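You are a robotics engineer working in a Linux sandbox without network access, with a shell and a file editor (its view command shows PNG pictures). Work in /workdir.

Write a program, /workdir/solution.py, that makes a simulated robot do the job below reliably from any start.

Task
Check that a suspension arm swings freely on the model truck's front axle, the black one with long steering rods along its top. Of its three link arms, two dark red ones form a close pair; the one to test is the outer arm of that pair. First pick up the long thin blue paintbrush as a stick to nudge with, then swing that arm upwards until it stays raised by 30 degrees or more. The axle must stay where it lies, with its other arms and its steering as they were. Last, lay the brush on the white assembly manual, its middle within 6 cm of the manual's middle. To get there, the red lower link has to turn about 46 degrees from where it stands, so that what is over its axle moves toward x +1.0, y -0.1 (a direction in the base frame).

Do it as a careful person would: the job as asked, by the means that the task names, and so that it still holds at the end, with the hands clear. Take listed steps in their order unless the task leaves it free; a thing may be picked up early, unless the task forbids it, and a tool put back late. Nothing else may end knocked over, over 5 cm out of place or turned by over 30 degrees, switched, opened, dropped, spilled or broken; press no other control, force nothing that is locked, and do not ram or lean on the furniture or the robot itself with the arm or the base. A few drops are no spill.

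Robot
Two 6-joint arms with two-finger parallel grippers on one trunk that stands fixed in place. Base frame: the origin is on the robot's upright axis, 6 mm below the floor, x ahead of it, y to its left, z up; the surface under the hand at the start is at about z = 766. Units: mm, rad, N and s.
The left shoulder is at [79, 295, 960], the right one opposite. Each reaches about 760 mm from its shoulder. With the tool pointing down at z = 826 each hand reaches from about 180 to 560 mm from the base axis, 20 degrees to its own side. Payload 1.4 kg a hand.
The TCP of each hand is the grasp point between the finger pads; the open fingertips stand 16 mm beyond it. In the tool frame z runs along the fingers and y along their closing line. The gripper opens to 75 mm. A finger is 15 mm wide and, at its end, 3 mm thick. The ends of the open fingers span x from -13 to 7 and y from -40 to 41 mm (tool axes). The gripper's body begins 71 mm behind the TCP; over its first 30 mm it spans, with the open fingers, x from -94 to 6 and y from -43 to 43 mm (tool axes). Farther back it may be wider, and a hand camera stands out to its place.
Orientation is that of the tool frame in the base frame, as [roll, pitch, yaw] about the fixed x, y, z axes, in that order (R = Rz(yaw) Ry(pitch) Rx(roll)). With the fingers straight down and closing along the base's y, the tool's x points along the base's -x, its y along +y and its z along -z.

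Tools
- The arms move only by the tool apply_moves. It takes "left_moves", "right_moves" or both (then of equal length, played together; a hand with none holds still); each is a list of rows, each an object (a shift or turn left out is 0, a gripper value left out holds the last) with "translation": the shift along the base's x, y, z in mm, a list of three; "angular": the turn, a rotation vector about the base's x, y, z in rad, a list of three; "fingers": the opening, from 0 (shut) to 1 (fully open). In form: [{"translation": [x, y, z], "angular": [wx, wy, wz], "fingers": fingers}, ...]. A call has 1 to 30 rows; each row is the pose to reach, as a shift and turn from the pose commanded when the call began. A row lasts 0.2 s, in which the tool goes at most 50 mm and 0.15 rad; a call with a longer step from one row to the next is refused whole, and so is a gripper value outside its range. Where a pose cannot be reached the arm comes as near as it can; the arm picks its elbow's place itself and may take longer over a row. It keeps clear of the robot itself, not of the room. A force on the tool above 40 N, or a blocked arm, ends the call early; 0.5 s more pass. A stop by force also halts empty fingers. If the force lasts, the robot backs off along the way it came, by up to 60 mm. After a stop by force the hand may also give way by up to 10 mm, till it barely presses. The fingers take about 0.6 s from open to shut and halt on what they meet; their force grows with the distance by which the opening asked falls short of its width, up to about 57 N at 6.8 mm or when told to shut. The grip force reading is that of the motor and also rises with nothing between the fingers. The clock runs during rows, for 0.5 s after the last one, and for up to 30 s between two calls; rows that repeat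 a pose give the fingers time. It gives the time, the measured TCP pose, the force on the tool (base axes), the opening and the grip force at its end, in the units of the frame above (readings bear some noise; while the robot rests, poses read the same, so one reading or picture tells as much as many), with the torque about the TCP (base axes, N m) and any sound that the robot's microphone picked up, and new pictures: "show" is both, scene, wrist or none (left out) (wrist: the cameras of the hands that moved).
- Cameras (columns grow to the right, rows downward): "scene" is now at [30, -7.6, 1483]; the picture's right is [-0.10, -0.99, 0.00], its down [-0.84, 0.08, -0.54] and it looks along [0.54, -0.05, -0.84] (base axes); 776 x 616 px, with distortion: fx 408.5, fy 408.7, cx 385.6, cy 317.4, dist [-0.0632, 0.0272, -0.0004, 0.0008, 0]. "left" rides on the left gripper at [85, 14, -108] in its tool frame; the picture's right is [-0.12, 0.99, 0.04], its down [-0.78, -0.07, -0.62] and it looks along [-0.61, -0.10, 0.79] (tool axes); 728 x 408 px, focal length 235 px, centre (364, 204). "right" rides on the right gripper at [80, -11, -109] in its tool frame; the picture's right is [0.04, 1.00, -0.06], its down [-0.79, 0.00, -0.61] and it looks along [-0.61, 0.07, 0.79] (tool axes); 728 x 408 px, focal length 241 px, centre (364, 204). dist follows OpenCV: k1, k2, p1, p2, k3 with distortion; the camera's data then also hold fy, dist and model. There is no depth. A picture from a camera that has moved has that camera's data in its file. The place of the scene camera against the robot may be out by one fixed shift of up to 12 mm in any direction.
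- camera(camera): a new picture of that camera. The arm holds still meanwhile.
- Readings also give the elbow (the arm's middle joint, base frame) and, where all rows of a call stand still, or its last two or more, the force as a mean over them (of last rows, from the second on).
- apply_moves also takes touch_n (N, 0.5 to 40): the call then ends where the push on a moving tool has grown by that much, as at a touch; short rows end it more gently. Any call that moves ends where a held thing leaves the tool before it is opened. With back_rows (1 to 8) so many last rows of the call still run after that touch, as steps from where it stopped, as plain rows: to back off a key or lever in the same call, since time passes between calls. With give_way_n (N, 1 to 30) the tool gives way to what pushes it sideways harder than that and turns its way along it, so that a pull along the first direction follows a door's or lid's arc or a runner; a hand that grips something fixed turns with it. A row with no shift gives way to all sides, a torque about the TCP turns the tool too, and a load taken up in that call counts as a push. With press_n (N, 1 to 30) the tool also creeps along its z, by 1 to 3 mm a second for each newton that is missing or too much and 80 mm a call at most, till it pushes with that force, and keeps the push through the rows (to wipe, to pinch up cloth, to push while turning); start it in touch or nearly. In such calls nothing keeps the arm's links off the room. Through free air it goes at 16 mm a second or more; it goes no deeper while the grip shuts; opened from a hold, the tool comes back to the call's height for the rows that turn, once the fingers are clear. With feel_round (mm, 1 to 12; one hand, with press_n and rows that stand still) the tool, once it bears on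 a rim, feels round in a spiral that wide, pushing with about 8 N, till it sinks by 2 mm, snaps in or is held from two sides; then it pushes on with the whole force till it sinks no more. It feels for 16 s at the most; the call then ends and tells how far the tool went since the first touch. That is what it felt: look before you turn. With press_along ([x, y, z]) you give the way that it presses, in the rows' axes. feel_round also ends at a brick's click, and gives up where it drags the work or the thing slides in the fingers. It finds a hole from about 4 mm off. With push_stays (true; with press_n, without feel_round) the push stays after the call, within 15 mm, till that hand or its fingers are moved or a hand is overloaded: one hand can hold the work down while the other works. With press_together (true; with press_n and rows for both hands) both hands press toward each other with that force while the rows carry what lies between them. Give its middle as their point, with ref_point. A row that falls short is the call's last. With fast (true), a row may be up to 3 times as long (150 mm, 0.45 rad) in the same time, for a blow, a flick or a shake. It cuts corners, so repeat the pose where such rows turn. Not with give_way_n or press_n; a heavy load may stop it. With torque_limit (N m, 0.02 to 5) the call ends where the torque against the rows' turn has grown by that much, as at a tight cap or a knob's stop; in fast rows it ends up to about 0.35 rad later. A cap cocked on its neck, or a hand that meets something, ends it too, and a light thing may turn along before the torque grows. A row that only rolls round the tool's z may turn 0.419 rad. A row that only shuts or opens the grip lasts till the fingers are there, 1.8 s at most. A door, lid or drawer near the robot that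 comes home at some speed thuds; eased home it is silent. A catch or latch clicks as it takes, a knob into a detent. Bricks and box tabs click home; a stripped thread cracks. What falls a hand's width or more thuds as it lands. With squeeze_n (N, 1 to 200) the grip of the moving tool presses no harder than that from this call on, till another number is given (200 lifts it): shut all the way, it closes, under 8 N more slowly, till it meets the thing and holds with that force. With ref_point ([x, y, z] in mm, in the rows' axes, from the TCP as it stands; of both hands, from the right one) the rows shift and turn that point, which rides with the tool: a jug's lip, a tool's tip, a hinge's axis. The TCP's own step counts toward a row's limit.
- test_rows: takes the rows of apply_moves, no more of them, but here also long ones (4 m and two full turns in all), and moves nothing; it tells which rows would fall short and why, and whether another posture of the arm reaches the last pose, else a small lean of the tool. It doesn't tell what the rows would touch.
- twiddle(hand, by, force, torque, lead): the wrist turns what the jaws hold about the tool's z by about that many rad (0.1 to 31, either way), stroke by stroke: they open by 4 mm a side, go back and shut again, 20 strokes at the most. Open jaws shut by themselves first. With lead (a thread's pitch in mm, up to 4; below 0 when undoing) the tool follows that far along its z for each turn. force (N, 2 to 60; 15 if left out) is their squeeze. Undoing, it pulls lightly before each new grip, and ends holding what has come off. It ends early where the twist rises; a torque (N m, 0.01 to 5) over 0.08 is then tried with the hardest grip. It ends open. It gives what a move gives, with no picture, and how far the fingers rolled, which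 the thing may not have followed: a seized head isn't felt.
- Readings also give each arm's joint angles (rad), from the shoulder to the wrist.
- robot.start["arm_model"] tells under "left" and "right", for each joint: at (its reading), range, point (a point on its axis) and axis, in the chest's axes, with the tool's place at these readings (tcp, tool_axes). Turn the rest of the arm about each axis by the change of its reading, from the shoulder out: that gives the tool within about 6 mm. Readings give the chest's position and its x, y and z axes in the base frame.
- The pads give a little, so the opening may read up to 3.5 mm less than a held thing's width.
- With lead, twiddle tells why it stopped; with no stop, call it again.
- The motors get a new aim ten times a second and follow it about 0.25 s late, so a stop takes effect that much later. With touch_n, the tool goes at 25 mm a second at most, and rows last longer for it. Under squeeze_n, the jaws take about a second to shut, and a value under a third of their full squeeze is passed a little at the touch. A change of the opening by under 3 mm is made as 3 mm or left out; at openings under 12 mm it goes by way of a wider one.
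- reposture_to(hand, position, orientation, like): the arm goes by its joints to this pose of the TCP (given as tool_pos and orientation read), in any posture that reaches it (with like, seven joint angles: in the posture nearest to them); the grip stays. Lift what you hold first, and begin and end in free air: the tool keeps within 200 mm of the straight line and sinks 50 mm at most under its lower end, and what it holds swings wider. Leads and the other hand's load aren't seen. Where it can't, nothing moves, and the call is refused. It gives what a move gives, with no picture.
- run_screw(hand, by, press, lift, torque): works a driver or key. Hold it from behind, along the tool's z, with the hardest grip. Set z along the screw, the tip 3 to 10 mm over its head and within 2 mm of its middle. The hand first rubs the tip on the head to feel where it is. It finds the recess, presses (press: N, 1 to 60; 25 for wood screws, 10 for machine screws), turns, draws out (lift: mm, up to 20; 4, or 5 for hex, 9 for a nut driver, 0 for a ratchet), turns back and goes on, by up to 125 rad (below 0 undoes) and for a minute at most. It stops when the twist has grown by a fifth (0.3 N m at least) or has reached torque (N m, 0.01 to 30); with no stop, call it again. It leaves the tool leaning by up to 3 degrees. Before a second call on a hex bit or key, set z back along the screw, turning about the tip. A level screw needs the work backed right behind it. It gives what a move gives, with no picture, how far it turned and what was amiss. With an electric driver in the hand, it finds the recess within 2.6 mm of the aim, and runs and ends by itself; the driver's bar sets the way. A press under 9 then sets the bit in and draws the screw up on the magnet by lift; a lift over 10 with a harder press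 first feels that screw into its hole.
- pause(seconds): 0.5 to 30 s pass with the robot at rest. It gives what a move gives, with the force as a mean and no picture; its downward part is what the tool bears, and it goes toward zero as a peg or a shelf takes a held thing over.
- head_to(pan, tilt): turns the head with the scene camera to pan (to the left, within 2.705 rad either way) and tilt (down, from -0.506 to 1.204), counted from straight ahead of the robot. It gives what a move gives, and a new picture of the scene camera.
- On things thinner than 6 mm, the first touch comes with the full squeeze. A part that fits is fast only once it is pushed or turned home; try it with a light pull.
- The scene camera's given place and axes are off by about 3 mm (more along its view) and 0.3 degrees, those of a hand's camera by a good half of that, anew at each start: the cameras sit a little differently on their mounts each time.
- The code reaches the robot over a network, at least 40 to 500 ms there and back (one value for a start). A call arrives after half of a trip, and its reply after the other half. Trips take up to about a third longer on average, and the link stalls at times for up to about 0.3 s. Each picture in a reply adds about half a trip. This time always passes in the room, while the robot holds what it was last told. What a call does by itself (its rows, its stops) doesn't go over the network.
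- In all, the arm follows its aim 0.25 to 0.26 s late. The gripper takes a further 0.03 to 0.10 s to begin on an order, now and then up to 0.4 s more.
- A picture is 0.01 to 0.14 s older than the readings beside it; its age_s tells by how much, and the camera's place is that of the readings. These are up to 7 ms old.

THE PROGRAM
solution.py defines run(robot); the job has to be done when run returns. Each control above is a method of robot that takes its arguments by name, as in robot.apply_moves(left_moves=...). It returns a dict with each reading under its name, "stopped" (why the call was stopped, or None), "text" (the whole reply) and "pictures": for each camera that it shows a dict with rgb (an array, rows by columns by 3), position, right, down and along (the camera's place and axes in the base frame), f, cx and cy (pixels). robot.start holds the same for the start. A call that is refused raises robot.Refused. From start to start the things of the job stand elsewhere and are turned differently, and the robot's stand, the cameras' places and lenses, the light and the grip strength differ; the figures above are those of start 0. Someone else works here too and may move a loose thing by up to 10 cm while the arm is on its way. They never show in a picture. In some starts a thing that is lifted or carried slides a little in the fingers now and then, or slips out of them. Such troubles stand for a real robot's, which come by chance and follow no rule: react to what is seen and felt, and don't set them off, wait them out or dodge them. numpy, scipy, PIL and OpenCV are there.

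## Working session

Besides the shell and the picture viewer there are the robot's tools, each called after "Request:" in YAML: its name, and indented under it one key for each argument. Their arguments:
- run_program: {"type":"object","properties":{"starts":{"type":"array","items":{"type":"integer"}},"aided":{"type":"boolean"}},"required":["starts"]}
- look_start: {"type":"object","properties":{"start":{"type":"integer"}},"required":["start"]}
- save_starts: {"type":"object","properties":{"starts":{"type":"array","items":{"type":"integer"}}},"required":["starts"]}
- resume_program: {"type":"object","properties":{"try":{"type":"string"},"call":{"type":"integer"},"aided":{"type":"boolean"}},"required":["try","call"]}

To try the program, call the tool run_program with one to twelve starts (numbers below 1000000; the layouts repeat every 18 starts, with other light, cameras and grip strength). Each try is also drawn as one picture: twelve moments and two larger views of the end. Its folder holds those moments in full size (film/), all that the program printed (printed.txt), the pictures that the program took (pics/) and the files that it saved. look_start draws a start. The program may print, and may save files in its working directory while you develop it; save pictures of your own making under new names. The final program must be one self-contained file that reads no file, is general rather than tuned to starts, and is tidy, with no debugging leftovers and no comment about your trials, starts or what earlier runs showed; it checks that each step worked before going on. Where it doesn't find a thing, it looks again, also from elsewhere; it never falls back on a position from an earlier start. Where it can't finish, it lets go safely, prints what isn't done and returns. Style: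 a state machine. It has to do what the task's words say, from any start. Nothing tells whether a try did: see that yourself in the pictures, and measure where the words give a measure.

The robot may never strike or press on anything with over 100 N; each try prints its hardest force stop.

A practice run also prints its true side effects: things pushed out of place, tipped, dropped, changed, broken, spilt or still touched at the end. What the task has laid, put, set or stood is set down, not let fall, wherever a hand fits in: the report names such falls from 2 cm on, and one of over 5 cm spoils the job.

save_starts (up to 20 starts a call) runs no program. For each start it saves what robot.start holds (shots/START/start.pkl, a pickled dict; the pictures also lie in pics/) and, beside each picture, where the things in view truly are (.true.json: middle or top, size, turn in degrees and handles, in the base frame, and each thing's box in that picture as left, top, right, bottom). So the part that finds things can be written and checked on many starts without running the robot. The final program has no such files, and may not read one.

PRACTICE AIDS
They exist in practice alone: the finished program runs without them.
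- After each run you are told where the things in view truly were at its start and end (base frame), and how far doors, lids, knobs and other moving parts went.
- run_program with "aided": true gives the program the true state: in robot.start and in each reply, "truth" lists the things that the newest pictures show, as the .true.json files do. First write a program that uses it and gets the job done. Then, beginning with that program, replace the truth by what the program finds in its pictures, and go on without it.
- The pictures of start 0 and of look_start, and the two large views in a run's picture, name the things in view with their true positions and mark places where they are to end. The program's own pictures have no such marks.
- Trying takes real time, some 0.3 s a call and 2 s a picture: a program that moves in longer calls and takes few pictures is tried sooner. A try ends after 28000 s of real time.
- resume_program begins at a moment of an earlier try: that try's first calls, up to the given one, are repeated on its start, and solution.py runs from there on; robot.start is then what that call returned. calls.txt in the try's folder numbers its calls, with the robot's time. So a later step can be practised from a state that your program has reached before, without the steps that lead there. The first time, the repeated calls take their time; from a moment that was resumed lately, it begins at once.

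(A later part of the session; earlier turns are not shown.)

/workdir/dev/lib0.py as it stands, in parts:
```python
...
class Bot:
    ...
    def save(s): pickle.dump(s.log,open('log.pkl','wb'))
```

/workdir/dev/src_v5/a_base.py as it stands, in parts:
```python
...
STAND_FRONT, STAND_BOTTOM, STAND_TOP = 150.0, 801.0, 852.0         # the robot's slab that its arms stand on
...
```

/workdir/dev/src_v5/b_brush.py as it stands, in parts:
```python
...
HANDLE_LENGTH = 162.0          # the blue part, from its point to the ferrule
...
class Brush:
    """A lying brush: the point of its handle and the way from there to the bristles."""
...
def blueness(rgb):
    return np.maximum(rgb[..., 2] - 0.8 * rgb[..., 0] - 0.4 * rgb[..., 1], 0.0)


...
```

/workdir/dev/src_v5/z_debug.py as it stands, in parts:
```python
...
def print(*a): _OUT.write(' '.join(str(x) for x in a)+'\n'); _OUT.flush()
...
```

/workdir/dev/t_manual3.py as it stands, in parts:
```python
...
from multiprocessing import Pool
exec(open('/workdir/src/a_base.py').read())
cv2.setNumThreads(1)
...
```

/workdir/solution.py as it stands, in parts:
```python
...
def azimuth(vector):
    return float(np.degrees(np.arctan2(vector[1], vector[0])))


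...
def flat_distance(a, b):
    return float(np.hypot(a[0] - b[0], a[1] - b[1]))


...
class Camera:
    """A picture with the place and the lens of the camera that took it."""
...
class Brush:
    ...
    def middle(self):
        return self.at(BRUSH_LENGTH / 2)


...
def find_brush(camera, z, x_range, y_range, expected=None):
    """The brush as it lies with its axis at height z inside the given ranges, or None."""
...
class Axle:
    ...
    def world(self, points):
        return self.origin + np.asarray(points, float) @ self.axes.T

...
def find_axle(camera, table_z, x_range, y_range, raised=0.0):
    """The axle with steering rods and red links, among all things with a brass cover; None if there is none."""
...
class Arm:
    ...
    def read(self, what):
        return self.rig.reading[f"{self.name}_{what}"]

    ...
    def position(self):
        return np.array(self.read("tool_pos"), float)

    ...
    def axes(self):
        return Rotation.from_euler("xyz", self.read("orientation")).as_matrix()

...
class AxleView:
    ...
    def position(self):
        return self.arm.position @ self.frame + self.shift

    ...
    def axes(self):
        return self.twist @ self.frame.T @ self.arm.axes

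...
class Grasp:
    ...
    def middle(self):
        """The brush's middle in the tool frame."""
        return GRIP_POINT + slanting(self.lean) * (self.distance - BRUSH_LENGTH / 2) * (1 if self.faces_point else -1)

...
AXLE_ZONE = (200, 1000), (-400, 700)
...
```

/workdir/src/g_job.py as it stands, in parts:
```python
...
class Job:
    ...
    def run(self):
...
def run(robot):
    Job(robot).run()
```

View /workdir/runs/055_start1058/film.png

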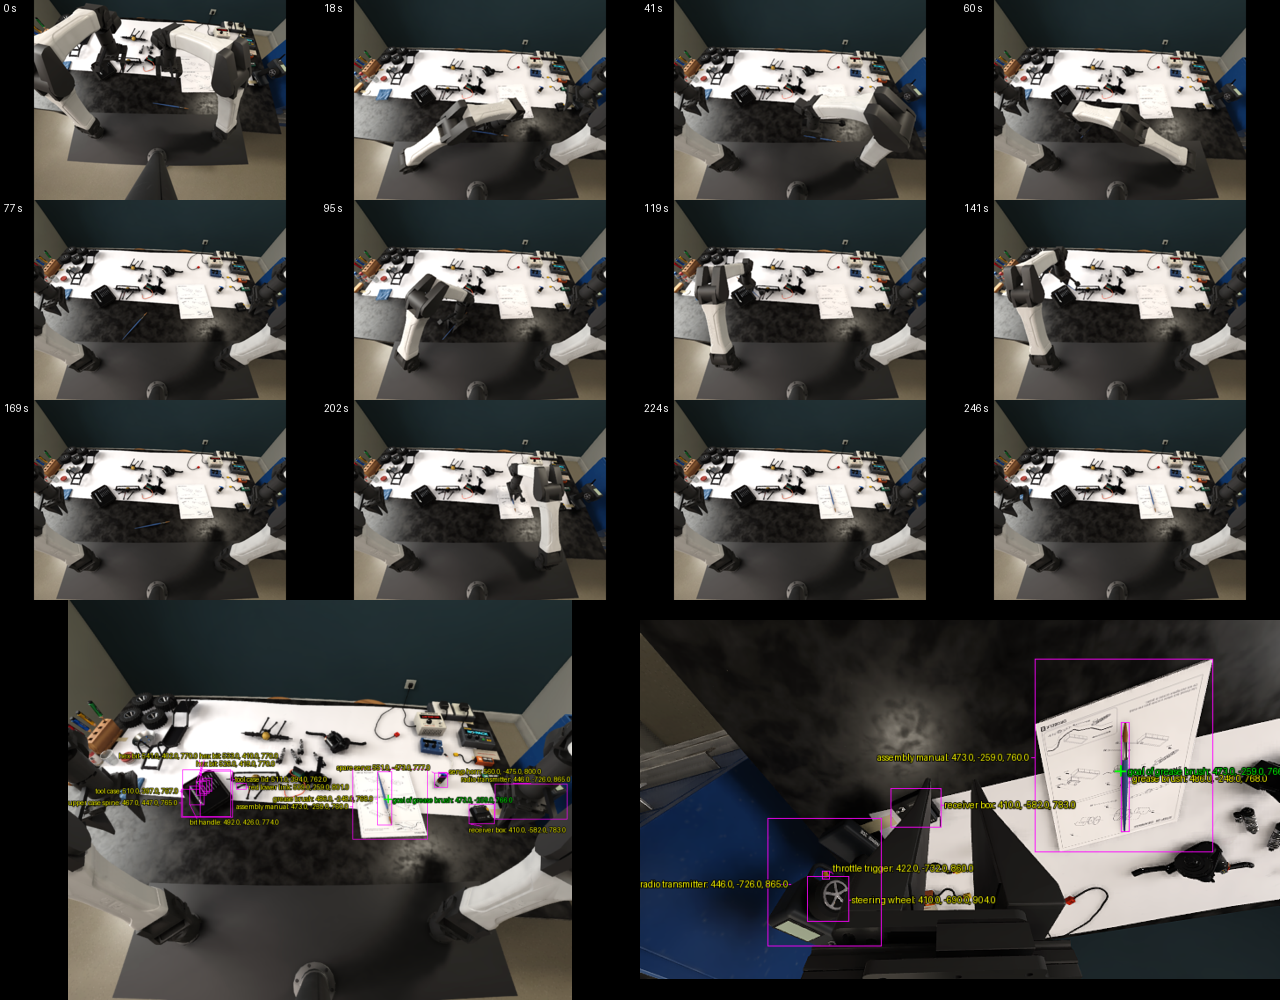

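```bash
cd /workdir; cat src/b_brush.py; cat src/f_nudge.py; python - <<'E'
from PIL import Image
d='runs/055_start1058/pics/'
n=['059','063','065','069','071','074','076','078','082','085','087','093']
W=Image.new('RGB',(520*3,330*4))
for k,a in enumerate(n): W.paste(Image.open(d+a+'_left.png').crop((104,0,624,330)),(520*(k%3),330*(k//3)))
W.save('dev/v1058.png')
E
```

```text
# --------------------------------------------------------------------------- seeing the brush

BRUSH_LENGTH = 225.0
HANDLE_LENGTH = 162.0          # the blue part, from its point to the ferrule
BRUSH_RADIUS = 4.7


@dataclass
class Brush:
    """A lying brush: the point of its handle and the way from there to the bristles."""
    point: np.ndarray
    along: np.ndarray

    @classmethod
    def centred(cls, middle, pointing):
        """The brush with its middle at a place and its point toward a direction (degrees)."""
        return cls(at_height(middle, 0) + heading(pointing) * BRUSH_LENGTH / 2, -heading(pointing))

    def at(self, distance):
        return self.point + self.along * distance

    def moved_out(self, by):
        """The same brush, so much farther from the robot."""
        return Brush(self.point + by * heading(0), self.along)

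    @property
    def middle(self):
        return self.at(BRUSH_LENGTH / 2)


def blueness(rgb):
    return np.maximum(rgb[..., 2] - 0.8 * rgb[..., 0] - 0.4 * rgb[..., 1], 0.0)


def brownness(rgb):
    return rgb[..., 0] - 1.05 * rgb[..., 2]


def trace_brush(camera, middle, along, expected):
    """Follow a blue streak to its ends. Gives the brush and a score, or None if the streak is no brush."""
    steps, across = np.arange(-230.0, 230.0), np.arange(-14.0, 14.1, 0.5)
    core = np.abs(across) < 7
    for _ in range(2):
        side = np.cross(UP, along)
        points = grid(middle, along, steps, side, across)
        rgb = camera.sample(points)
        in_view = camera.sees(points[:, len(across) // 2])
        blue, brown = [(np.maximum(v - np.percentile(v, 30, axis=1, keepdims=True), 0) * in_view[:, None])[:, core]
                       for v in (blueness(rgb), brownness(rgb))]
        peak = blue.max(axis=1)
        level = np.sort(peak)[-30]
        run = longest_run(peak > max(0.3 * level, 5.0), gap=12)
        if run is None or not 45 < run[1] - run[0] < 1.3 * HANDLE_LENGTH:
            return None
        body = slice(run[0], run[1] + 1)
        weight = np.maximum(blue[body] - 0.15 * level, 0) + 1e-6
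        mass = weight.sum(axis=1)
        slope, offset = np.polyfit(steps[body], weight @ across[core] / mass, 1, w=np.sqrt(mass))
        middle, along = middle + side * offset, unit(along + side * slope)

    tuft = ndimage.uniform_filter1d(brown.max(axis=1), 15)
    before = tuft[(steps < steps[run[0]] - 30) & (steps > steps[run[0]] - 75)].max(initial=0)
    after = tuft[(steps > steps[run[1]] + 30) & (steps < steps[run[1]] + 75)].max(initial=0)
    first, second = [half.mean() for half in np.array_split(mass, 2)]
    vote = (min(after, level) - min(before, level)) / level + 2 * (second - first) / (second + first)
    ends = middle + np.outer(steps[list(run)], along)
    tufted = max(before, after) > 0.4 * level
    if expected is not None:
        if flat_distance(ends.mean(axis=0), expected.middle) > 170 or abs(along @ expected.along) < 0.6:
            return None
        vote += 1.1 * np.sign(along @ expected.along)
    elif not tufted:
        if ends[:, 0].min() > STAND_FRONT + 100:
            return None
        vote -= 0.25 * np.sign(along[0])       # the stand may hide the bristles
    sign = 1 if vote > 0 else -1

    # The robot's own parts hide things from the picture's lower edge up, so the upper end is the one to trust.
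    point, ferrule = run[::sign]
    starts = {point: steps[point], ferrule: steps[ferrule] - sign * HANDLE_LENGTH}
    upper, lower = np.array(run)[np.argsort(camera.project(ends)[:, 1])]
    if tufted and expected is None:
        start = starts[ferrule]
    elif in_view[max(upper - 3, 0):upper + 4].all():
        start = starts[upper]
    elif expected is not None:
        start = np.clip((expected.point - middle) @ along, *sorted(starts.values()))
    else:
        start = starts[lower]
    colour = level + max(before, after)
    if colour < 18:
        return None
    return Brush(middle + along * start, along * sign), colour * min(run[1] - run[0], HANDLE_LENGTH)


def find_brush(camera, z, x_range, y_range, expected=None):
    """The brush as it lies with its axis at height z inside the given ranges, or None."""
    points = level_grid(x_range, y_range, z, 1.5)
    blue = ridges(cv2.GaussianBlur(blueness(camera.sample(points)), (0, 0), 0.8), 13, 13) * camera.sees(points)
    best, best_score = None, 0.0
    for threshold in (9, 20):
        for blob in blobs(blue > threshold, 50):
            middle, along, length, breadth = main_axis(points[blob], blue[blob])
            if 45 < length < 1.3 * HANDLE_LENGTH and breadth < 14:
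                traced = trace_brush(camera, middle, along, expected)
                if traced and traced[1] > best_score:
                    best, best_score = traced
    return best


GRIP_POINT = np.array([-9.0, 0.0, 10.5])       # where the pads hold a brush taken off the table (tool frame)


def held_point(camera, slant):
    """The pixel of the handle's point, which should leave the fingers toward x, slanting toward z.

    The camera is told in the tool frame. None if no thin blue end sticks out there.
    """
    along = slanting(slant)
    steps, across = np.arange(22.0, 125.0, 0.25), np.arange(-14.0, 14.1, 0.25)
    points = grid(GRIP_POINT, along, steps, np.array([0.0, 1.0, 0.0]), across)
    rgb = cv2.GaussianBlur(camera.sample(points), (0, 0), 2.0)
    blue = np.log((rgb[..., 2] + 25) / (rgb[..., 0] + 25))
    blue = (blue - np.maximum(np.median(blue, axis=1, keepdims=True), np.median(blue))) * camera.sees(points)
    level = np.median(blue[:100].max(axis=1))
    shown = blue.max(axis=1) > max(0.25 * level, 0.1)
    run = longest_run(shown, gap=48)
    if level < 0.15 or run is None or steps[run[0]] > 40 or steps[run[1]] < 38:
        return None
    body = slice(run[0], run[1] + 1)
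    end = blue[body][shown[body]][-40:]
    if np.median((end > 0.5 * end.max(axis=1, keepdims=True)).sum(axis=1)) * 0.25 > 6.0:
        return None
    weight = np.maximum(blue[body] - 0.2 * level, 0) + 1e-6
    mass = weight.sum(axis=1)
    line = np.polyfit(steps[body], weight @ across / mass, 1, w=np.sqrt(mass))
    return camera.project(GRIP_POINT + along * steps[run[1]] + [0.0, np.polyval(line, steps[run[1]]), 0.0])


# --------------------------------------------------------------------------- nudging the link

LEVER = 53.0                   # how far from the hinge the brush goes under the link
LINK_SIDE = 2.6                # the link's y there
OVERLAP = 6.0                  # how far the point is to go past the link's middle
POINT_RADIUS = 1.5
TOUCH_DISTANCE = 3.9           # between the middle lines of the link and the point when they touch
DIP = 5.0
RIM_HEIGHT = 23.0              # what the brush and the fingers clear beside the axle
CLEAR_HEIGHT = 95.0            # above the raised link
PRESS_ANGLE = 23.0             # degrees by which the table makes the brush pivot, so that it surely touches
LIGHT_SQUEEZE = 10.0           # N; under it the brush pivots easily in the pads
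RAISE_TO, RAISED_ENOUGH = 46.0, 35.0           # degrees; the job asks for 30


def cluttered(camera, axle, points):
    """Where something lies on the white mat about the axle, for a grid of points."""
    mat = np.percentile(camera.sample(level_grid((-40, 140), (-120, 60), 0, 6) + axle.origin).mean(axis=2), 80)
    return (camera.sample(points).mean(axis=2) < 0.4 * mat) & (axle.local(points)[..., 0] > -80)


def ways_in(camera, axle, stick_out):
    """Directions (axle frame) and slopes at which the brush clears what lies beside the link, the freest first."""
    spot = np.array([-LEVER, LINK_SIDE, 3.0])
    steps = np.arange(16.0, stick_out + 36.0)
    ways = []
    for direction in range(240, 276, 5):
        lane = grid(spot, -heading(direction), steps, heading(direction + 90), np.arange(-6.0, 6.1, 2.0))
        taken = cluttered(camera, axle, axle.world(lane)).any(axis=1)
        free = steps[taken.argmax()] if taken.any() else steps[-1]
        slope = np.degrees(np.arctan2(RIM_HEIGHT, free + OVERLAP))
        if free < stick_out + 25:
            slope = max(slope, np.degrees(np.arcsin((RIM_HEIGHT + 7) / stick_out)))
        ways.append((free - 0.4 * abs(direction - 270), direction, float(np.clip(slope, 20, 31))))
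    return [way[1:] for way in sorted(ways, reverse=True)]


class AxleView:
    """Keeps the tool's pose in the axle's frame: readings carry it along, the hand's pictures correct it."""

    def __init__(self, arm, axle):
        self.arm, self.frame, self.raised = arm, axle.axes, axle.raised
        self.shift, self.twist = -at_height(axle.origin, arm.table_z) @ axle.axes, np.eye(3)
        self.direction = 270

    @property
    def position(self):
        return self.arm.position @ self.frame + self.shift

    @property
    def axes(self):
        return self.twist @ self.frame.T @ self.arm.axes

    def for_arm(self, position, axes):
        return self.frame @ (position - self.shift), self.frame @ self.twist.T @ axes

    def picture(self):
        """A new picture, with the camera told in the tool frame."""
        return self.arm.look().in_frame(*self.arm.pose)

    def from_axle(self, camera):
        return camera.in_frame(-self.axes.T @ self.position, self.axes.T)

    def accept(self, seen):
        self.shift = self.shift + seen.local(self.position) - self.position
        self.twist, self.raised = seen.axes.T @ self.twist, seen.raised

    def lookout(self, offset=(0, 0, 0)):
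        """The arm's pose over the axle tube from which its camera sees the red links beside the fingers."""
        mount = self.arm.mount
        ray = mount.ray((mount.centre[0], 85))
        axes = tool_axes(self.direction, -20 - np.degrees(np.arctan2(ray[0], ray[2])), -16)
        eye = np.add((15, -15, 15), offset) - 235 * axes @ ray
        return self.for_arm(eye - axes @ mount.position, axes)

    def survey(self):
        """From above, measure where the axle lies and how far the link is raised."""
        for offset in ((0, 0, 0), (20, -20, 5), (-25, 15, 10), (-100, -10, 10)):
            pose = self.lookout(offset)
            if self.arm.room(*pose) > 0:
                self.arm.move(pose, speed=120)
                guess = Axle(np.zeros(3), np.eye(3), self.raised)
                seen = measure_axle(self.from_axle(self.picture()), guess)
                if seen is not None:
                    self.accept(seen)
                    return self.raised
        raise StepFailed("the hand's camera does not find the red links")


class Nudge(AxleView):
    """Guides the point of the held brush under the link and lifts it, by the hand's own camera.

    The brush pivots in the pads under a light push, so lowering the hand keeps its point down on the table.
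    """

    def __init__(self, arm, axle, slant):
        super().__init__(arm, axle)
        self.aim_axes, self.low_slope = self.axes, 0.0
        self.slant, self.stick_out, self.side = slant, 0.0, 0.0
        self.measure_point(self.picture())

    @property
    def point(self):
        return self.position + self.axes @ self.point_in_tool(self.slant)

    @property
    def slope(self):
        return self.slant - np.degrees(np.arcsin(self.axes[2, 0]))

    def point_in_tool(self, slant):
        return GRIP_POINT + self.stick_out * slanting(slant) + [0.0, self.side, 0.0]

    def keep_above_table(self):
        while self.point[2] < POINT_RADIUS and self.slant > -30:
            self.slant -= 0.2

    def measure_point(self, camera, near_link=False):
        """See how far the point sticks out, unless the link may be hiding it."""
        pixel = held_point(camera, self.slant)
        if pixel is None:
            raise StepFailed("the brush's point does not stick out of the fingers")
        if near_link:
            view = self.from_axle(camera)
            rod = swung(OUTER_RED, self.raised)
            if abs(unit(np.cross(view.ray(pixel), rod[1] - rod[0])) @ (view.position - rod[0])) < 6:
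                return
        normal, ray = slanting(self.slant + 90), camera.ray(pixel)
        point = camera.position + ray * ((GRIP_POINT - camera.position) @ normal) / (ray @ normal)
        self.stick_out, self.side = (point - GRIP_POINT) @ slanting(self.slant), point[1]
        if self.stick_out < 42 or not camera.sees(point + 4 * slanting(self.slant)):
            raise StepFailed("the brush has slid too far in the fingers")

    def observe(self, doubts=(2.0, 0.6, 0.1), swing=0.0):
        """Correct the pose by a picture; `swing` is the angle by which the link has presumably been moved."""
        camera = self.picture()
        view, guess = self.from_axle(camera), Axle(np.zeros(3), np.eye(3), self.raised + swing)
        seen = fit_axle(view, guess, *doubts) or fit_axle(view, guess, 5.0, 2.5, 8.0)
        if seen is None:
            raise StepFailed("the link is not where it should be")
        self.accept(seen)
        self.keep_above_table()
        self.measure_point(camera, near_link=self.point[2] < self.beside_link()[2] + 10)

    def pose(self, point, slope=None):
        """The arm's pose that brings the brush's point to a place; with `slope`, pressed down to that slope."""
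        slant = self.slant if slope is None else slope + np.degrees(np.arcsin(self.aim_axes[2, 0]))
        return self.for_arm(point - self.aim_axes @ self.point_in_tool(slant), self.aim_axes)

    def go(self, *poses, **options):
        self.arm.move(*poses, **options)
        if not self.arm.holding:
            raise StepFailed("the brush has slipped out of the fingers")
        self.keep_above_table()

    def face(self, direction, slope):
        """Take this way in for the brush, and tell whether the arm can work from it."""
        self.direction, self.low_slope = direction, slope
        self.aim_axes = tool_axes(direction, max(self.slant - slope - PRESS_ANGLE, -36.0))
        poses = self.lookout(), self.pose((-LEVER, -OVERLAP, 0), slope), self.pose((-30, -OVERLAP, 50), slope)
        return all(self.arm.room(*pose) > 0.06 for pose in poses)

    def beside_link(self):
        return swung(HINGE + [-LEVER, LINK_SIDE + 10, 1.3], self.raised)

    def land(self):
        """Set the point on the table beside the link.

        The camera cannot tell how far off the point is, so the point comes in along its line of sight.
        """
        spot = self.beside_link()
        back = self.aim_axes @ unit(self.arm.mount.position - self.point_in_tool(self.slant))
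        hover = spot + 45 * back + [0, -8, 5]
        self.go(self.pose(at_height(hover, max(hover[2], 75))), self.pose(hover), speed=80)
        self.observe(doubts=(5.0, 2.0, 0.1))
        self.go(self.pose(spot + 20 * back), speed=40)
        self.arm.grip(0, LIGHT_SQUEEZE)
        self.observe()
        ground, slope = at_height(spot, POINT_RADIUS) - heading(90), self.low_slope + 3
        arc = [self.pose(spot, between) for between in np.linspace(self.slope, slope, 4)]
        self.go(*arc, self.pose(ground, slope), speed=25, touching=True)
        self.observe()
        if self.slope > slope + 2.5:           # the soft arm has given way instead of the brush
            self.go(self.pose(ground, slope - min(self.slope - slope, 8.0)), speed=25, touching=True)
            self.observe()

    def deepest(self):
        """The y to which the point can slide along the table before the sloping brush wedges against the link."""
        slope = np.radians(self.slope)
        depth = ((self.beside_link()[2] - POINT_RADIUS) * np.cos(slope) - TOUCH_DISTANCE) / max(np.sin(slope), 0.1)
        return LINK_SIDE - np.clip(depth, 1.5, OVERLAP)

    def slide_under(self):
        """Slide the point along the table under the link, as the hand sinks a little more."""
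        x, link_at, lag = self.beside_link()[0], self.shift[1], 0.0
        for _ in range(10):
            _, y, z = self.point
            if y < max(self.deepest() + 1.5, LINK_SIDE - OVERLAP / 2):
                return
            if self.shift[1] - link_at > 8:
                raise StepFailed("the brush pushes the link aside")
            if y > LINK_SIDE and z > max(self.beside_link()[2] - TOUCH_DISTANCE, 4.0):     # too high to pass under
                y, sinking = max(y, LINK_SIDE + 7), 3.0
            else:
                y = max(self.deepest(), min(y - 5.5, LINK_SIDE + 2)) - lag
                sinking = np.clip(self.slope - self.low_slope, 0.7, 2.0)
            self.go(self.pose((x, y, POINT_RADIUS), self.slope - sinking), speed=18, touching=True)
            lag = np.clip(self.point[1] - y, 0.0, 4.0)
            self.observe()
        raise StepFailed("the brush does not get under the link")

    def lift(self):
        """Carry the link up along its arc, a stretch at a time.

        Where the point has to go farther in, it first dips clear of the link, so as not to push the axle aside.
        """
        start = self.raised
        lever = -self.point[0] / np.cos(np.radians(start))

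        def under_link(angle, y, dip=0.0):
            return self.pose((-lever * np.cos(np.radians(max(angle, start))), y,
                              POINT_RADIUS + lever * np.sin(np.radians(angle)) - dip))

        self.arm.grip(0)
        for _ in range(8):
            _, y, z = self.point
            angle = np.degrees(np.arcsin(np.clip((z - POINT_RADIUS) / lever, 0.0, 0.9)))
            if self.raised > RAISE_TO - 4:
                return
            if self.raised < angle - 12:
                raise StepFailed("the link does not follow the brush")
            way, goal = [], angle + np.clip(0.55 * (RAISE_TO - self.raised), 2.5, 15.0)
            if y > LINK_SIDE - 0.6 * OVERLAP and z > DIP + POINT_RADIUS and self.raised < RAISED_ENOUGH:
                way = [under_link(angle, y, DIP), under_link(angle, LINK_SIDE - OVERLAP, DIP)]
                y = LINK_SIDE - OVERLAP
            self.go(*way, *[under_link(between, y) for between in np.linspace(angle, goal, 4)[1:]], speed=25)
            self.observe(doubts=(2.0, 0.6, 8.0), swing=max(goal - max(angle, start), 0.0))

    def withdraw(self):
        """Draw the point out sideways, so that it can rise without touching the link, and rise."""
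        x, y, z = self.point
        if z < self.beside_link()[2] + 10:
            y = max(y, LINK_SIDE + 16)
            self.arm.move(self.pose((x - 3, y, max(z - 2, 3.0))), speed=30, touching=True)
        self.arm.move(self.pose((x - 10, y, CLEAR_HEIGHT)), speed=80)

    def attempt(self):
        """Slide under the link and lift it once. The hand always ends clear of the link."""
        try:
            self.land()
            self.slide_under()
            self.lift()
        finally:
            self.arm.grip(0)
            self.withdraw()
```

View /workdir/dev/v1058.png

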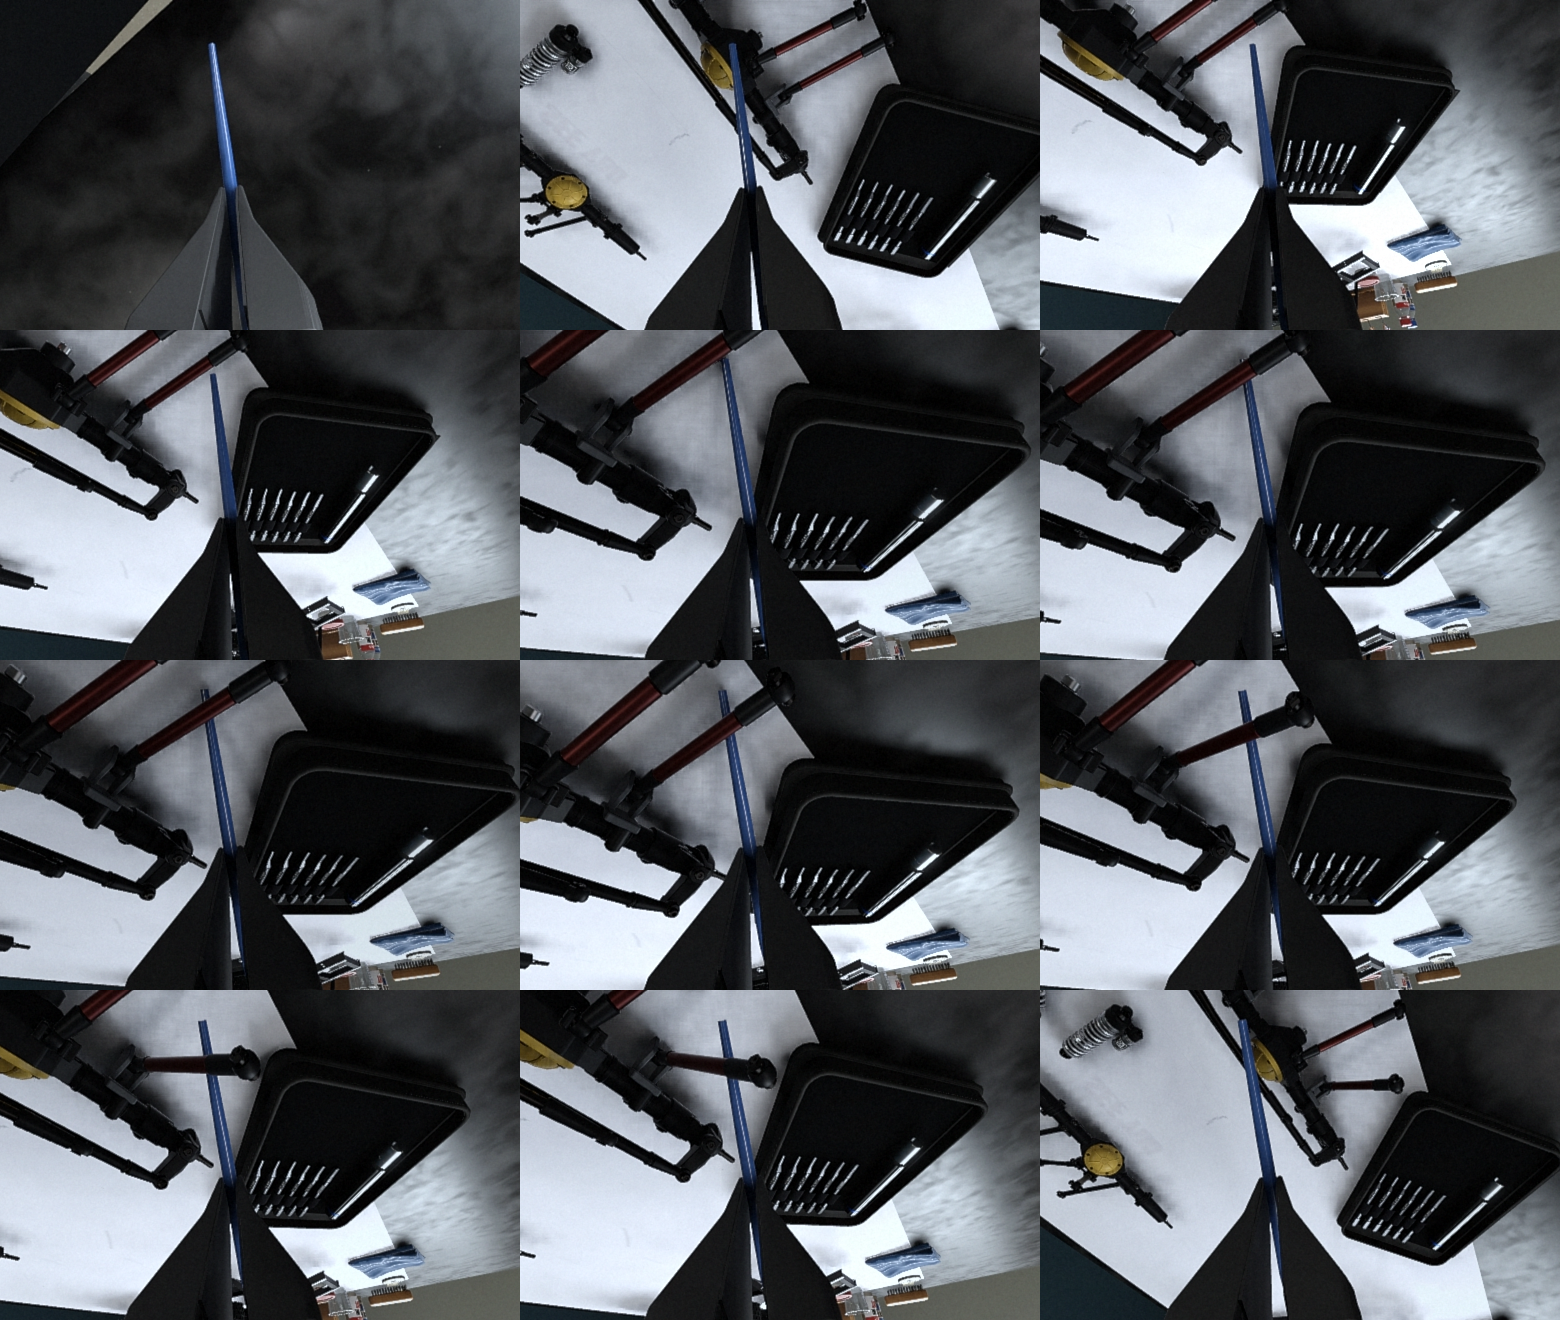

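```bash
cd /workdir; cat > dev/t_axmove.py <<'E'
import json,sys,glob,numpy as np
from PIL import Image
from multiprocessing import Pool
exec(open('/workdir/solution.py').read()); cv2.setNumThreads(1)
def load(p):
    pic=json.load(open(p[:-3]+'json')); pic['rgb']=np.array(Image.open(p).convert('RGB')); return Camera(pic)
def one(d):
    P=[c for c in map(load,sorted(glob.glob(d+'/pics/*_scene.png'))[1:]) if abs(c.position[0]-30.1)<.5 and abs(c.position[1])<.5]
    a=find_axle(P[0],764,*AXLE_ZONE); b=find_axle(P[-1],764,*AXLE_ZONE,raised=44)
    if a is None or b is None: return d[-4:],None
    mid=np.array([11,-46,0.])
    return d[-4:],int(d[-4:])%18,round(azimuth(b.axes[:,0])-azimuth(a.axes[:,0])),round(flat_distance(a.world(mid),b.world(mid)))
if __name__=='__main__':
    D=[d for d in sorted(glob.glob('/workdir/runs/*_start1[0-9][0-9][0-9]')) if 'Done' in open(d+'/printed.txt').read() and int(d[-4:])>=int(sys.argv[1])]
    with Pool(2) as p: print(p.map(one,D))
E
python dev/t_axmove.py 1000
cat > dev/t_false.py <<'E'
import json,sys,glob,pickle,numpy as np
from PIL import Image
from multiprocessing import Pool
for f in ('a_base','b_brush'): exec(open(f'/workdir/src/{f}.py').read())
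cv2.setNumThreads(1)
BRUSH_ZONE = (120, 720), (-520, 620)
def load(p):
    pic=json.load(open(p[:-3]+'json')); pic['rgb']=np.array(Image.open(p).convert('RGB')); return Camera(pic)
_t=trace_brush; ALL=[]
def trace_brush(*a):
    r=_t(*a)
    if r: ALL.append(r)
    return r
LAY={int(name[4:])%18:T['centre'] for name,n,p,T in pickle.load(open('/workdir/dev/manual_cases.pkl','rb')) if name.startswith('shot')}
def one(d):
    p=sorted(glob.glob(d+'/pics/*_scene.png'))[-1]; c=load(p); M=LAY[int(d[-4:])%18]; out=[]
    for z in np.arange(756,790,2.7):
        ALL.clear(); find_brush(c,z,*BRUSH_ZONE)
        t=max([s for b,s in ALL if flat_distance(b.middle,M)<125],default=0)
        f=max([(s,*b.middle[:2].round(),round(azimuth(b.along))) for b,s in ALL if flat_distance(b.middle,M)>=125],default=(0,0,0,0))
        out.append((t,*f,z))
    return p,np.array(out)
if __name__=='__main__':
    D=[d for d in sorted(glob.glob('/workdir/runs/*_start1[0-9][0-9][0-9]')) if 'Done' in open(d+'/printed.txt').read()]
    with Pool(2) as p: R=p.map(one,D)
    pickle.dump(R,open('/workdir/dev/false.pkl','wb'))
    for p,A in R:
        if A[:,1].max()>0 or A[:,0].min()==0: print(p[23:27],'true %d..%d (missing %d)'%(A[:,0].min(),A[:,0].max(),(A[:,0]==0).sum()),'false seen',(A[:,1]>0).sum(),'wins',(A[:,1]>A[:,0]).sum(),A[A[:,1].argmax(),1:].round())
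E
python dev/t_false.py
```

```text
[('1000', 10, -1, 1), ('1001', 11, -2, 3), ('1002', 12, 0, 1), ('1003', 13, 0, 2), ('1004', 14, 2, 2), ('1005', 15, 0, 0), ('1006', 16, 1, 1), ('1007', 17, 0, 0), ('1008', 0, 0, 2), ('1009', 1, -2, 2), ('1010', 2, -1, 0), ('1012', 4, 1, 1), ('1013', 5, -1, 1), ('1014', 6, -2, 3), ('1015', 7, 1, 1), ('1016', 8, 0, 0), ('1017', 9, -2, 3), ('1018', 10, -1, 1), ('1019', 11, -2, 3), ('1020', 12, -1, 2), ('1021', 13, 0, 1), ('1022', 14, -1, 1), ('1023', 15, -1, 1), ('1024', 16, 0, 1), ('1025', 17, -1, 1), ('1026', 0, 0, 1), ('1027', 1, 0, 1), ('1028', 2, -1, 1), ('1029', 3, -1, 1), ('1031', 5, 0, 0), ('1032', 6, -1, 1), ('1033', 7, 1, 0), ('1034', 8, 0, 1), ('1035', 9, -1, 1), ('1036', 10, 1, 3), ('1037', 11, 0, 0), ('1038', 12, 1, 1), ('1039', 13, 0, 0), ('1040', 14, 2, 1), ('1041', 15, 0, 1), ('1042', 16, 0, 0), ('1043', 17, -2, 2), ('1044', 0, -1, 2), ('1045', 1, 0, 1), ('1046', 2, 0, 0), ('1047', 3, -1, 1), ('1048', 4, -2, 2), ('1049', 5, -1, 1), ('1050', 6, -1, 1), ('1051', 7, -2, 2), ('1052', 8, 0, 3), ('1053', 9, 0, 1), ('1054', 10, 0, 1), ('1055', 11, 0, 0), ('1056', 12, 0, 0), ('1057', 13, 0, 2), ('1058', 14, 5, 2), ('1059', 15, 0, 0), ('1060', 16, 0, 1), ('1061', 17, -1, 1), ('1062', 0, 0, 0)]
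1002 true 20326..21332 (missing 0) false seen 4 wins 0 [15557.   723.  -426.    87.   759.]
1006 true 13046..13765 (missing 0) false seen 1 wins 0 [11342.   721.  -523.   -90.   759.]
1007 true 15759..16500 (missing 0) false seen 2 wins 0 [12893.   723.  -474.   -93.   786.]
1008 true 10130..10616 (missing 0) false seen 1 wins 0 [9428.  722. -504.   90.  759.]
1016 true 13519..14230 (missing 0) false seen 5 wins 1 [15371.   722.  -431.    91.   770.]
1020 true 17192..18061 (missing 0) false seen 5 wins 0 [15115.   723.  -421.    88.   778.]
1021 true 14700..16023 (missing 0) false seen 3 wins 0 [14967.   722.  -501.   -90.   764.]
1023 true 20449..21401 (missing 0) false seen 3 wins 0 [15687.   722.  -424.    88.   783.]
1024 true 22686..23746 (missing 0) false seen 1 wins 0 [16982.   722.  -524.   -89.   756.]
1034 true 11624..12215 (missing 0) false seen 5 wins 2 [13981.   721.  -434.    91.   770.]
1038 true 16812..17974 (missing 0) false seen 4 wins 0 [14962.   723.  -427.    88.   767.]
1039 true 16630..17551 (missing 0) false seen 2 wins 0 [15706.   721.  -514.    91.   759.]
1041 true 13405..14063 (missing 0) false seen 2 wins 2 [14336.   724.  -417.   -92.   786.]
1042 true 13157..13854 (missing 0) false seen 2 wins 0 [12535.   721.  -512.   -91.   759.]
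1043 true 14491..14695 (missing 0) false seen 1 wins 0 [13889.   723.  -469.   -94.   788.]
1045 true 12887..13551 (missing 0) false seen 4 wins 0 [2431.  697. -494.  -10.  778.]
1047 true 10190..10690 (missing 0) false seen 1 wins 1 [10243.   722.  -376.   -91.   788.]
1048 true 17123..17930 (missing 0) false seen 2 wins 0 [ 2.401e+03  5.370e+02  6.210e+02 -1.000e+00  7.590e+02]
1052 true 17051..17874 (missing 0) false seen 4 wins 0 [14819.   722.  -430.    91.   772.]
1056 true 9729..10604 (missing 0) false seen 3 wins 3 [13602.   722.  -428.    88.   770.]
1057 true 12373..12891 (missing 0) false seen 2 wins 2 [15821.   721.  -514.   -91.   767.]
1058 true 10250..10752 (missing 0) false seen 2 wins 2 [14739.   722.  -488.   -90.   756.]
1059 true 13739..14520 (missing 0) false seen 4 wins 0 [13656.   723.  -418.    88.   780.]
1060 true 15930..16572 (missing 0) false seen 1 wins 0 [10771.   720.  -523.   -91.   767.]
1062 true 21296..22156 (missing 0) false seen 1 wins 0 [18313.   721.  -510.   -91.   756.]
```

```bash
cd /workdir; cat > dev/t_flank.py <<'E'
import json,sys,glob,pickle,numpy as np
from PIL import Image
from multiprocessing import Pool
exec(open('/workdir/src/a_base.py').read())
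src=open('/workdir/src/b_brush.py').read()
src=src.replace("    return Brush(middle + along * start, along * sign), colour","""    prof=np.median(blueness(rgb)[body],axis=0); fl=sorted((prof[:7].min(),prof[-7:].min()))
    ALL.append((Brush(middle + along * start, along * sign).middle,colour * min(run[1] - run[0], HANDLE_LENGTH),(fl[1]-fl[0])/max(prof[core].max()-fl[0],1),run[1]-run[0],np.mean(peak[body] > max(0.3 * level, 5.0))))
    return Brush(middle + along * start, along * sign), colour""")
ALL=[]; exec(src); cv2.setNumThreads(1)
def load(p):
    pic=json.load(open(p[:-3]+'json')); pic['rgb']=np.array(Image.open(p).convert('RGB')); return Camera(pic)
def one(p):
    c=load(p); ALL.clear()
    for x1 in (700,708,716,724,732,900): find_brush(c,768.7,(120,x1),(-620,720))
    return [(p,)+a for a in ALL]
if __name__=='__main__':
    P=sum([(lambda l:[l[1],l[-1]])(sorted(glob.glob(d+'/pics/*_scene.png'))) for d in sorted(glob.glob('/workdir/runs/*_start1[0-9][0-9][0-9]')) if 'Done' in open(d+'/printed.txt').read()],[])
    with Pool(2) as p: R=sum(p.map(one,P),[])
    true=lambda m: m[0]<640 and -340<m[1]<300
    T=np.array([r[2:] for r in R if true(r[1])]); F=[r for r in R if not true(r[1])]
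    np.set_printoptions(suppress=True)
    print('true',len(T)); print(np.percentile(T,[0,1,5,50,95,99,100],axis=0).round(2))
    print('false',len(F)); print(np.percentile([r[2:] for r in F],[0,1,5,25,50,95,100],axis=0).round(2))
    seen=set()
    for r in sorted(F,key=lambda r:-r[2]):
        k=(r[0],round(r[1][0]/40),round(r[1][1]/40))
        if r[3]<0.3 and k not in seen and len(seen)<25: seen.add(k); print(r[0][23:],r[1].round(),np.round(r[2:],2))
E
python dev/t_flank.py
```

```text
true 1422
[[ 3589.99     0.      84.       0.93]
 [ 3959.03     0.     106.       0.94]
 [ 6910.91     0.     112.05     0.97]
 [16543.2      0.     157.       1.  ]
 [22967.99     0.     165.       1.  ]
 [24750.32     0.     167.       1.  ]
 [25165.7      0.     168.       1.  ]]
false 189
[[ 1817.69     0.      48.       0.76]
 [ 1817.69     0.      48.       0.83]
 [ 2154.37     0.      55.       0.88]
 [ 2584.84     0.02    67.       0.98]
 [ 3534.3      0.22    83.       1.  ]
 [14949.48     1.12   100.       1.  ]
 [18259.62     1.18   105.       1.  ]]
1029/pics/004_scene.png [ 816. -347.  769.] [7069.36    0.04   64.      0.98]
1029/pics/118_scene.png [ 815. -347.  769.] [6845.25    0.     64.      0.95]
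1047/pics/110_scene.png [ 808. -362.  769.] [5517.57    0.     65.      1.  ]
1026/pics/004_scene.png [552. 700. 769.] [4072.56    0.28   76.      0.88]
1057/pics/004_scene.png [ 748. -480.  769.] [3726.9     0.04   68.      1.  ]
1057/pics/108_scene.png [ 748. -480.  769.] [3698.32    0.05   68.      1.  ]
1044/pics/136_scene.png [554. 686. 769.] [3617.36    0.04   94.      1.  ]
1049/pics/004_scene.png [ 723. -474.  769.] [3556.89    0.     67.      1.  ]
1025/pics/093_scene.png [ 816. -449.  769.] [3546.18    0.     66.      1.  ]
1049/pics/091_scene.png [ 723. -474.  769.] [3418.14    0.     66.      1.  ]
1025/pics/004_scene.png [ 816. -449.  769.] [3189.56    0.     65.      1.  ]
1007/pics/004_scene.png [ 779. -458.  769.] [3095.39    0.1    69.      1.  ]
1061/pics/085_scene.png [ 820. -467.  769.] [3043.34    0.     68.      0.96]
1044/pics/004_scene.png [ 752. -468.  769.] [3023.42    0.     68.      1.  ]
1038/pics/004_scene.png [ 755. -390.  769.] [2969.97    0.01   67.      1.  ]
1061/pics/004_scene.png [ 824. -468.  769.] [2940.65    0.     64.      1.  ]
1044/pics/136_scene.png [ 753. -468.  769.] [2919.18    0.     68.      1.  ]
1017/pics/094_scene.png [ 805. -451.  769.] [2892.83    0.03   75.      0.92]
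1043/pics/004_scene.png [ 810. -460.  769.] [2871.57    0.02   69.      1.  ]
1038/pics/112_scene.png [ 755. -390.  769.] [2829.02    0.     68.      1.  ]
1000/pics/132_scene.png [ 843. -374.  769.] [2828.19    0.05   74.      0.99]
1046/pics/004_scene.png [419. 723. 769.] [2813.36    0.14   55.      1.  ]
1060/pics/004_scene.png [ 750. -489.  769.] [2751.05    0.     68.      1.  ]
1043/pics/090_scene.png [ 811. -460.  769.] [2734.89    0.04   67.      1.  ]
1001/pics/003_scene.png [ 819. -475.  769.] [2696.57    0.27   74.      1.  ]
```

```bash
cd /workdir; python - <<'E'
import sys
sys.path.insert(0,'dev'); from ed import sub
sub('b_brush.py',('''
    tuft = ndimage.uniform_filter1d(brown.max(axis=1), 15)
''','''    profile = np.median(blueness(rgb)[body], axis=0)
    if abs(profile[:7].min() - profile[-7:].min()) > 0.4 * level:      # only the edge of a broad blue thing
        return None

    tuft = ndimage.uniform_filter1d(brown.max(axis=1), 15)
'''),('''    elif not tufted:
        if ends[:, 0].min() > STAND_FRONT + 100:
            return None
        vote -=''','''    elif ends[:, 0].min() > STAND_FRONT + 100:
        if not tufted or run[1] - run[0] < HANDLE_LENGTH / 2:
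            return None
    elif not tufted:
        vote -='''))
E
cat > dev/t_oldnew.py <<'E'
import json,sys,glob,numpy as np,types
from PIL import Image
from multiprocessing import Pool
def mod(n,d):
    m=types.ModuleType(n); sys.modules[n]=m
    for f in ('a_base','b_brush'): exec(open(f'{d}/{f}.py').read(),m.__dict__)
    m.cv2.setNumThreads(1); return m
O,N=mod('o','/workdir/dev/src_v5'),mod('n','/workdir/src'); Z=(120,720),(-520,620)
def one(p):
    pic=json.load(open(p[:-3]+'json')); pic['rgb']=np.array(Image.open(p).convert('RGB')); c=N.Camera(pic)
    a,b=O.find_brush(c,768.7,*Z),N.find_brush(c,768.7,*Z); out=[]
    f=lambda b: b and (*b.middle[:2].round().astype(int).tolist(),round(N.azimuth(b.along)))
    if f(a)!=f(b): out.append((p[9:],'free',f(a),f(b)))
    if a and 'scene' not in p:
        a2,b2=O.find_brush(c,768.7,*Z,a),N.find_brush(c,768.7,*Z,a)
        if f(a2)!=f(b2): out.append((p[9:],'EXPECTED',f(a2),f(b2)))
    return out
if __name__=='__main__':
    P=sorted(glob.glob('/workdir/shots/*/pics/000_scene.png'))
    for d in sorted(glob.glob('/workdir/runs/*_start1[0-9][0-9][0-9]')):
        L=sorted(glob.glob(d+'/pics/*.png')); k=0
        for p in L[3:]:
            k=0 if 'scene' in p else k+1
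            if k<=3: P.append(p)
    with Pool(2) as p: R=sum(p.map(one,P,8),[])
    print(len(P),len(R))
    for r in R[:50]: print(*r)
E
python dev/t_oldnew.py; python dev/t_false.py
```

```text
1301 12
shots/10/pics/000_scene.png free (351, 71, 140) None
shots/46/pics/000_scene.png free (353, 60, 139) None
shots/48/pics/000_scene.png free (362, -1, 178) None
runs/024_start1016/pics/178_scene.png free (722, -432, 91) (496, -185, 165)
runs/025_start1011/pics/010_right.png free (253, -25, 79) None
runs/025_start1016/pics/098_scene.png free (722, -433, 91) (493, -189, 163)
runs/034_start1021/pics/010_left.png free (328, -19, -159) None
runs/034_start1024/pics/069_right.png free (570, 494, -104) None
runs/035_start1034/pics/090_scene.png free (721, -435, 91) (495, -189, 165)
runs/046_start1041/pics/008_left.png free (660, -296, -93) None
runs/046_start1041/pics/008_left.png EXPECTED (655, -382, -93) None
runs/055_start1056/pics/153_scene.png free (723, -429, 88) (472, -206, -172)
```

```bash
cd /workdir; cat > dev/t_over.py <<'E'
import sys,pickle; sys.path.insert(0,'/workdir/dev')
from t_oldnew import *
C=[c for c in pickle.load(open('/workdir/dev/manual_cases2.pkl','rb')) if c[0][0] in 'U0' and c[1]=='scene']
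for d in glob.glob('/workdir/runs/044_*'):
    L=pickle.load(open(d+'/log.pkl','rb')); C+=[(d[14:],'scene',r['pictures']['scene'],None) for c,a,r in L if c=='head_to']
def one(i):
    name,_,p,T=C[i]; out=[]; ref=N.find_brush(N.Camera(p),768.7,*Z)
    if ref is None: return [(name,'none at all',O.find_brush(N.Camera(p),768.7,*Z))]
    for gain in (1.3,1.6,0.6):
        c=N.Camera(p); c.rgb=np.clip(c.rgb*gain,0,255)
        ok=[b is not None and N.flat_distance(b.middle,ref.middle)<20 for b in (O.find_brush(c,768.7,*Z),N.find_brush(c,768.7,*Z))]
        if not all(ok): out.append((name,gain,ref.middle.round(),'old/new',ok))
    return out
if __name__=='__main__':
    with Pool(2) as p: R=sum(p.map(one,range(len(C))),[])
    print(len(C),len(R),'old wrong only',sum(r[-1]==[False,True] for r in R if len(r)==5))
    for r in R:
        if len(r)<5 or not r[-1][1]: print(*r)
E
python dev/t_over.py | head -40; bash dev/mk.sh src/f_nudge.py src/g_job.py
```

```text
264 33 old wrong only 12
021_start96#73 none at all None
021_start96#74 none at all None
022_start74#88 none at all Brush(point=array([488.6040812 , -41.33654127, 768.7       ]), along=array([ 2.72984694e-02, -9.99627327e-01, -2.29269724e-30]))
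032_start7#210 none at all None
039_start118#73 1.3 [282.  16. 769.] old/new [False, False]
039_start118#90 1.3 [ 557. -192.  769.] old/new [False, False]
039_start118#90 1.6 [ 557. -192.  769.] old/new [False, False]
U1011#176_scene none at all None
U1011#177_scene none at all None
U1011#063_scene none at all None
U1011#064_scene none at all None
U1011#115_scene none at all None
U1011#116_scene none at all None
U1011#020_scene none at all None
U1033#146_scene 0.6 [ 563. -221.  769.] old/new [False, False]
044_start226 1.3 [ 561. -229.  769.] old/new [False, False]
044_start226 1.6 [ 561. -229.  769.] old/new [False, False]
044_start39 none at all None
044_start39 none at all None
044_start39 none at all None
044_start39 none at all None
```

Request:
run_program:
  starts: [1058]
  aided: true

```text
start 1058: the program ran to its end; ended at 214 s after 100 calls; force stops 0; side effects: none; picture: runs/056_start1058/film.png
truly, at the start (base frame, mm): grease brush middle [238.0, -77.0, 762.0], turned -99.0 degrees; red lower link middle [498.0, 266.0, 765.0], turned to -0.8 degrees (shut 0.0, open 53.0); assembly manual middle [473.0, -259.0, 760.0], turned -89.0 degrees; loop strap length middle [558.0, -5.0, 814.0], turned to -0.0 degrees (shut 0.0, open 75.0); loop strap length middle [556.0, 2.0, 814.0], turned to -0.0 degrees (shut 0.0, open 75.0); loop strap length middle [554.0, 8.0, 809.0], turned to -0.0 degrees (shut 0.0, open 75.0); loop strap length middle [552.0, 11.0, 800.0], turned to -0.1 degrees (shut 0.0, open 75.0); link bracket middle [527.0, 6.0, 762.0], turned -40.0 degrees; loop strap length middle [550.0, 11.0, 790.0], turned to -0.1 degrees (shut 0.0, open 75.0); front lower link middle [499.0, 204.0, 772.0], turned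 to -0.6 degrees (shut 0.0, open 45.0); red upper link middle [500.0, 240.0, 775.0], turned to -0.6 degrees (shut 0.0, open 55.0); servo lead middle [511.0, 66.0, 762.0]; loop strap length middle [550.0, 11.0, 777.0], turned to -0.0 degrees (shut 0.0, open 75.0); hook strap length middle [598.0, -20.0, 820.0], turned to -0.0 degrees (shut 0.0, open 75.0); hook strap middle [604.0, -23.0, 836.0], turned to -0.0 degrees (shut 0.0, open 75.0); hook strap length middle [591.0, -18.0, 803.0], turned to -0.0 degrees (shut 0.0, open 75.0)
truly, at the end (base frame, mm): grease brush middle [482.0, -253.0, 768.0], turned -178.0 degrees; red lower link middle [512.0, 262.0, 801.0], turned to 43.6 degrees (shut 0.0, open 53.0); assembly manual middle [473.0, -259.0, 760.0], turned -89.0 degrees; steering wheel middle [410.0, -690.0, 904.0], turned to -0.0 degrees (shut 0.0, open 35.0); receiver box middle [410.0, -582.0, 783.0], turned -83.0 degrees; upper case spine middle [467.0, 447.0, 765.0], turned to 0.2 degrees (shut 0.0, open 100.0); bit handle middle [492.0, 426.0, 774.0], turned 130.0 degrees; tool case middle [510.0, 397.0, 767.0], turned -50.0 degrees; tool case lid middle [511.0, 394.0, 762.0], turned to 0.2 degrees (shut 0.0, open 100.0); throttle trigger middle [422.0, -732.0, 860.0], turned to -0.0 degrees (shut 0.0, open 22.0); hex bit middle [526.0, 419.0, 770.0], turned 130.0 degrees; hex bit middle [533.0, 410.0, 770.0], turned 130.0 degrees; radio transmitter middle [446.0, -726.0, 865.0], turned -166.0 degrees; servo horn middle [560.0, -475.0, 800.0], turned to 25.0 degrees (shut 0.0, open 90.0); hex bit middle [541.0, 402.0, 770.0], turned 130.0 degrees; spare servo middle [551.0, -473.0, 777.0], turned -47.0 degrees
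truly, parts that move: red lower link turns from 0 (shut) to 53 (open) degrees: -0.8 at the start, -0.8 to 43.6 on the way, 43.6 at the end; loop strap length turns from 0 (shut) to 75 (open) degrees: -0 at the start, -0 to -0 on the way, -0 at the end; loop strap length turns from 0 (shut) to 75 (open) degrees: -0 at the start, -0 to -0 on the way, -0 at the end; loop strap length turns from 0 (shut) to 75 (open) degrees: -0 at the start, -0 to -0 on the way, -0 at the end; loop strap length turns from 0 (shut) to 75 (open) degrees: -0.1 at the start, -0.1 to -0.1 on the way, -0.1 at the end; loop strap length turns from 0 (shut) to 75 (open) degrees: -0.1 at the start, -0.1 to -0.1 on the way, -0.1 at the end; front lower link turns from 0 (shut) to 45 (open) degrees: -0.6 at the start, -1 to -0.6 on the way, -1 at the end; red upper link turns from 0 (shut) to 55 (open) degrees: -0.6 at the start, -1 to -0.6 on the way, -1 at the end
```

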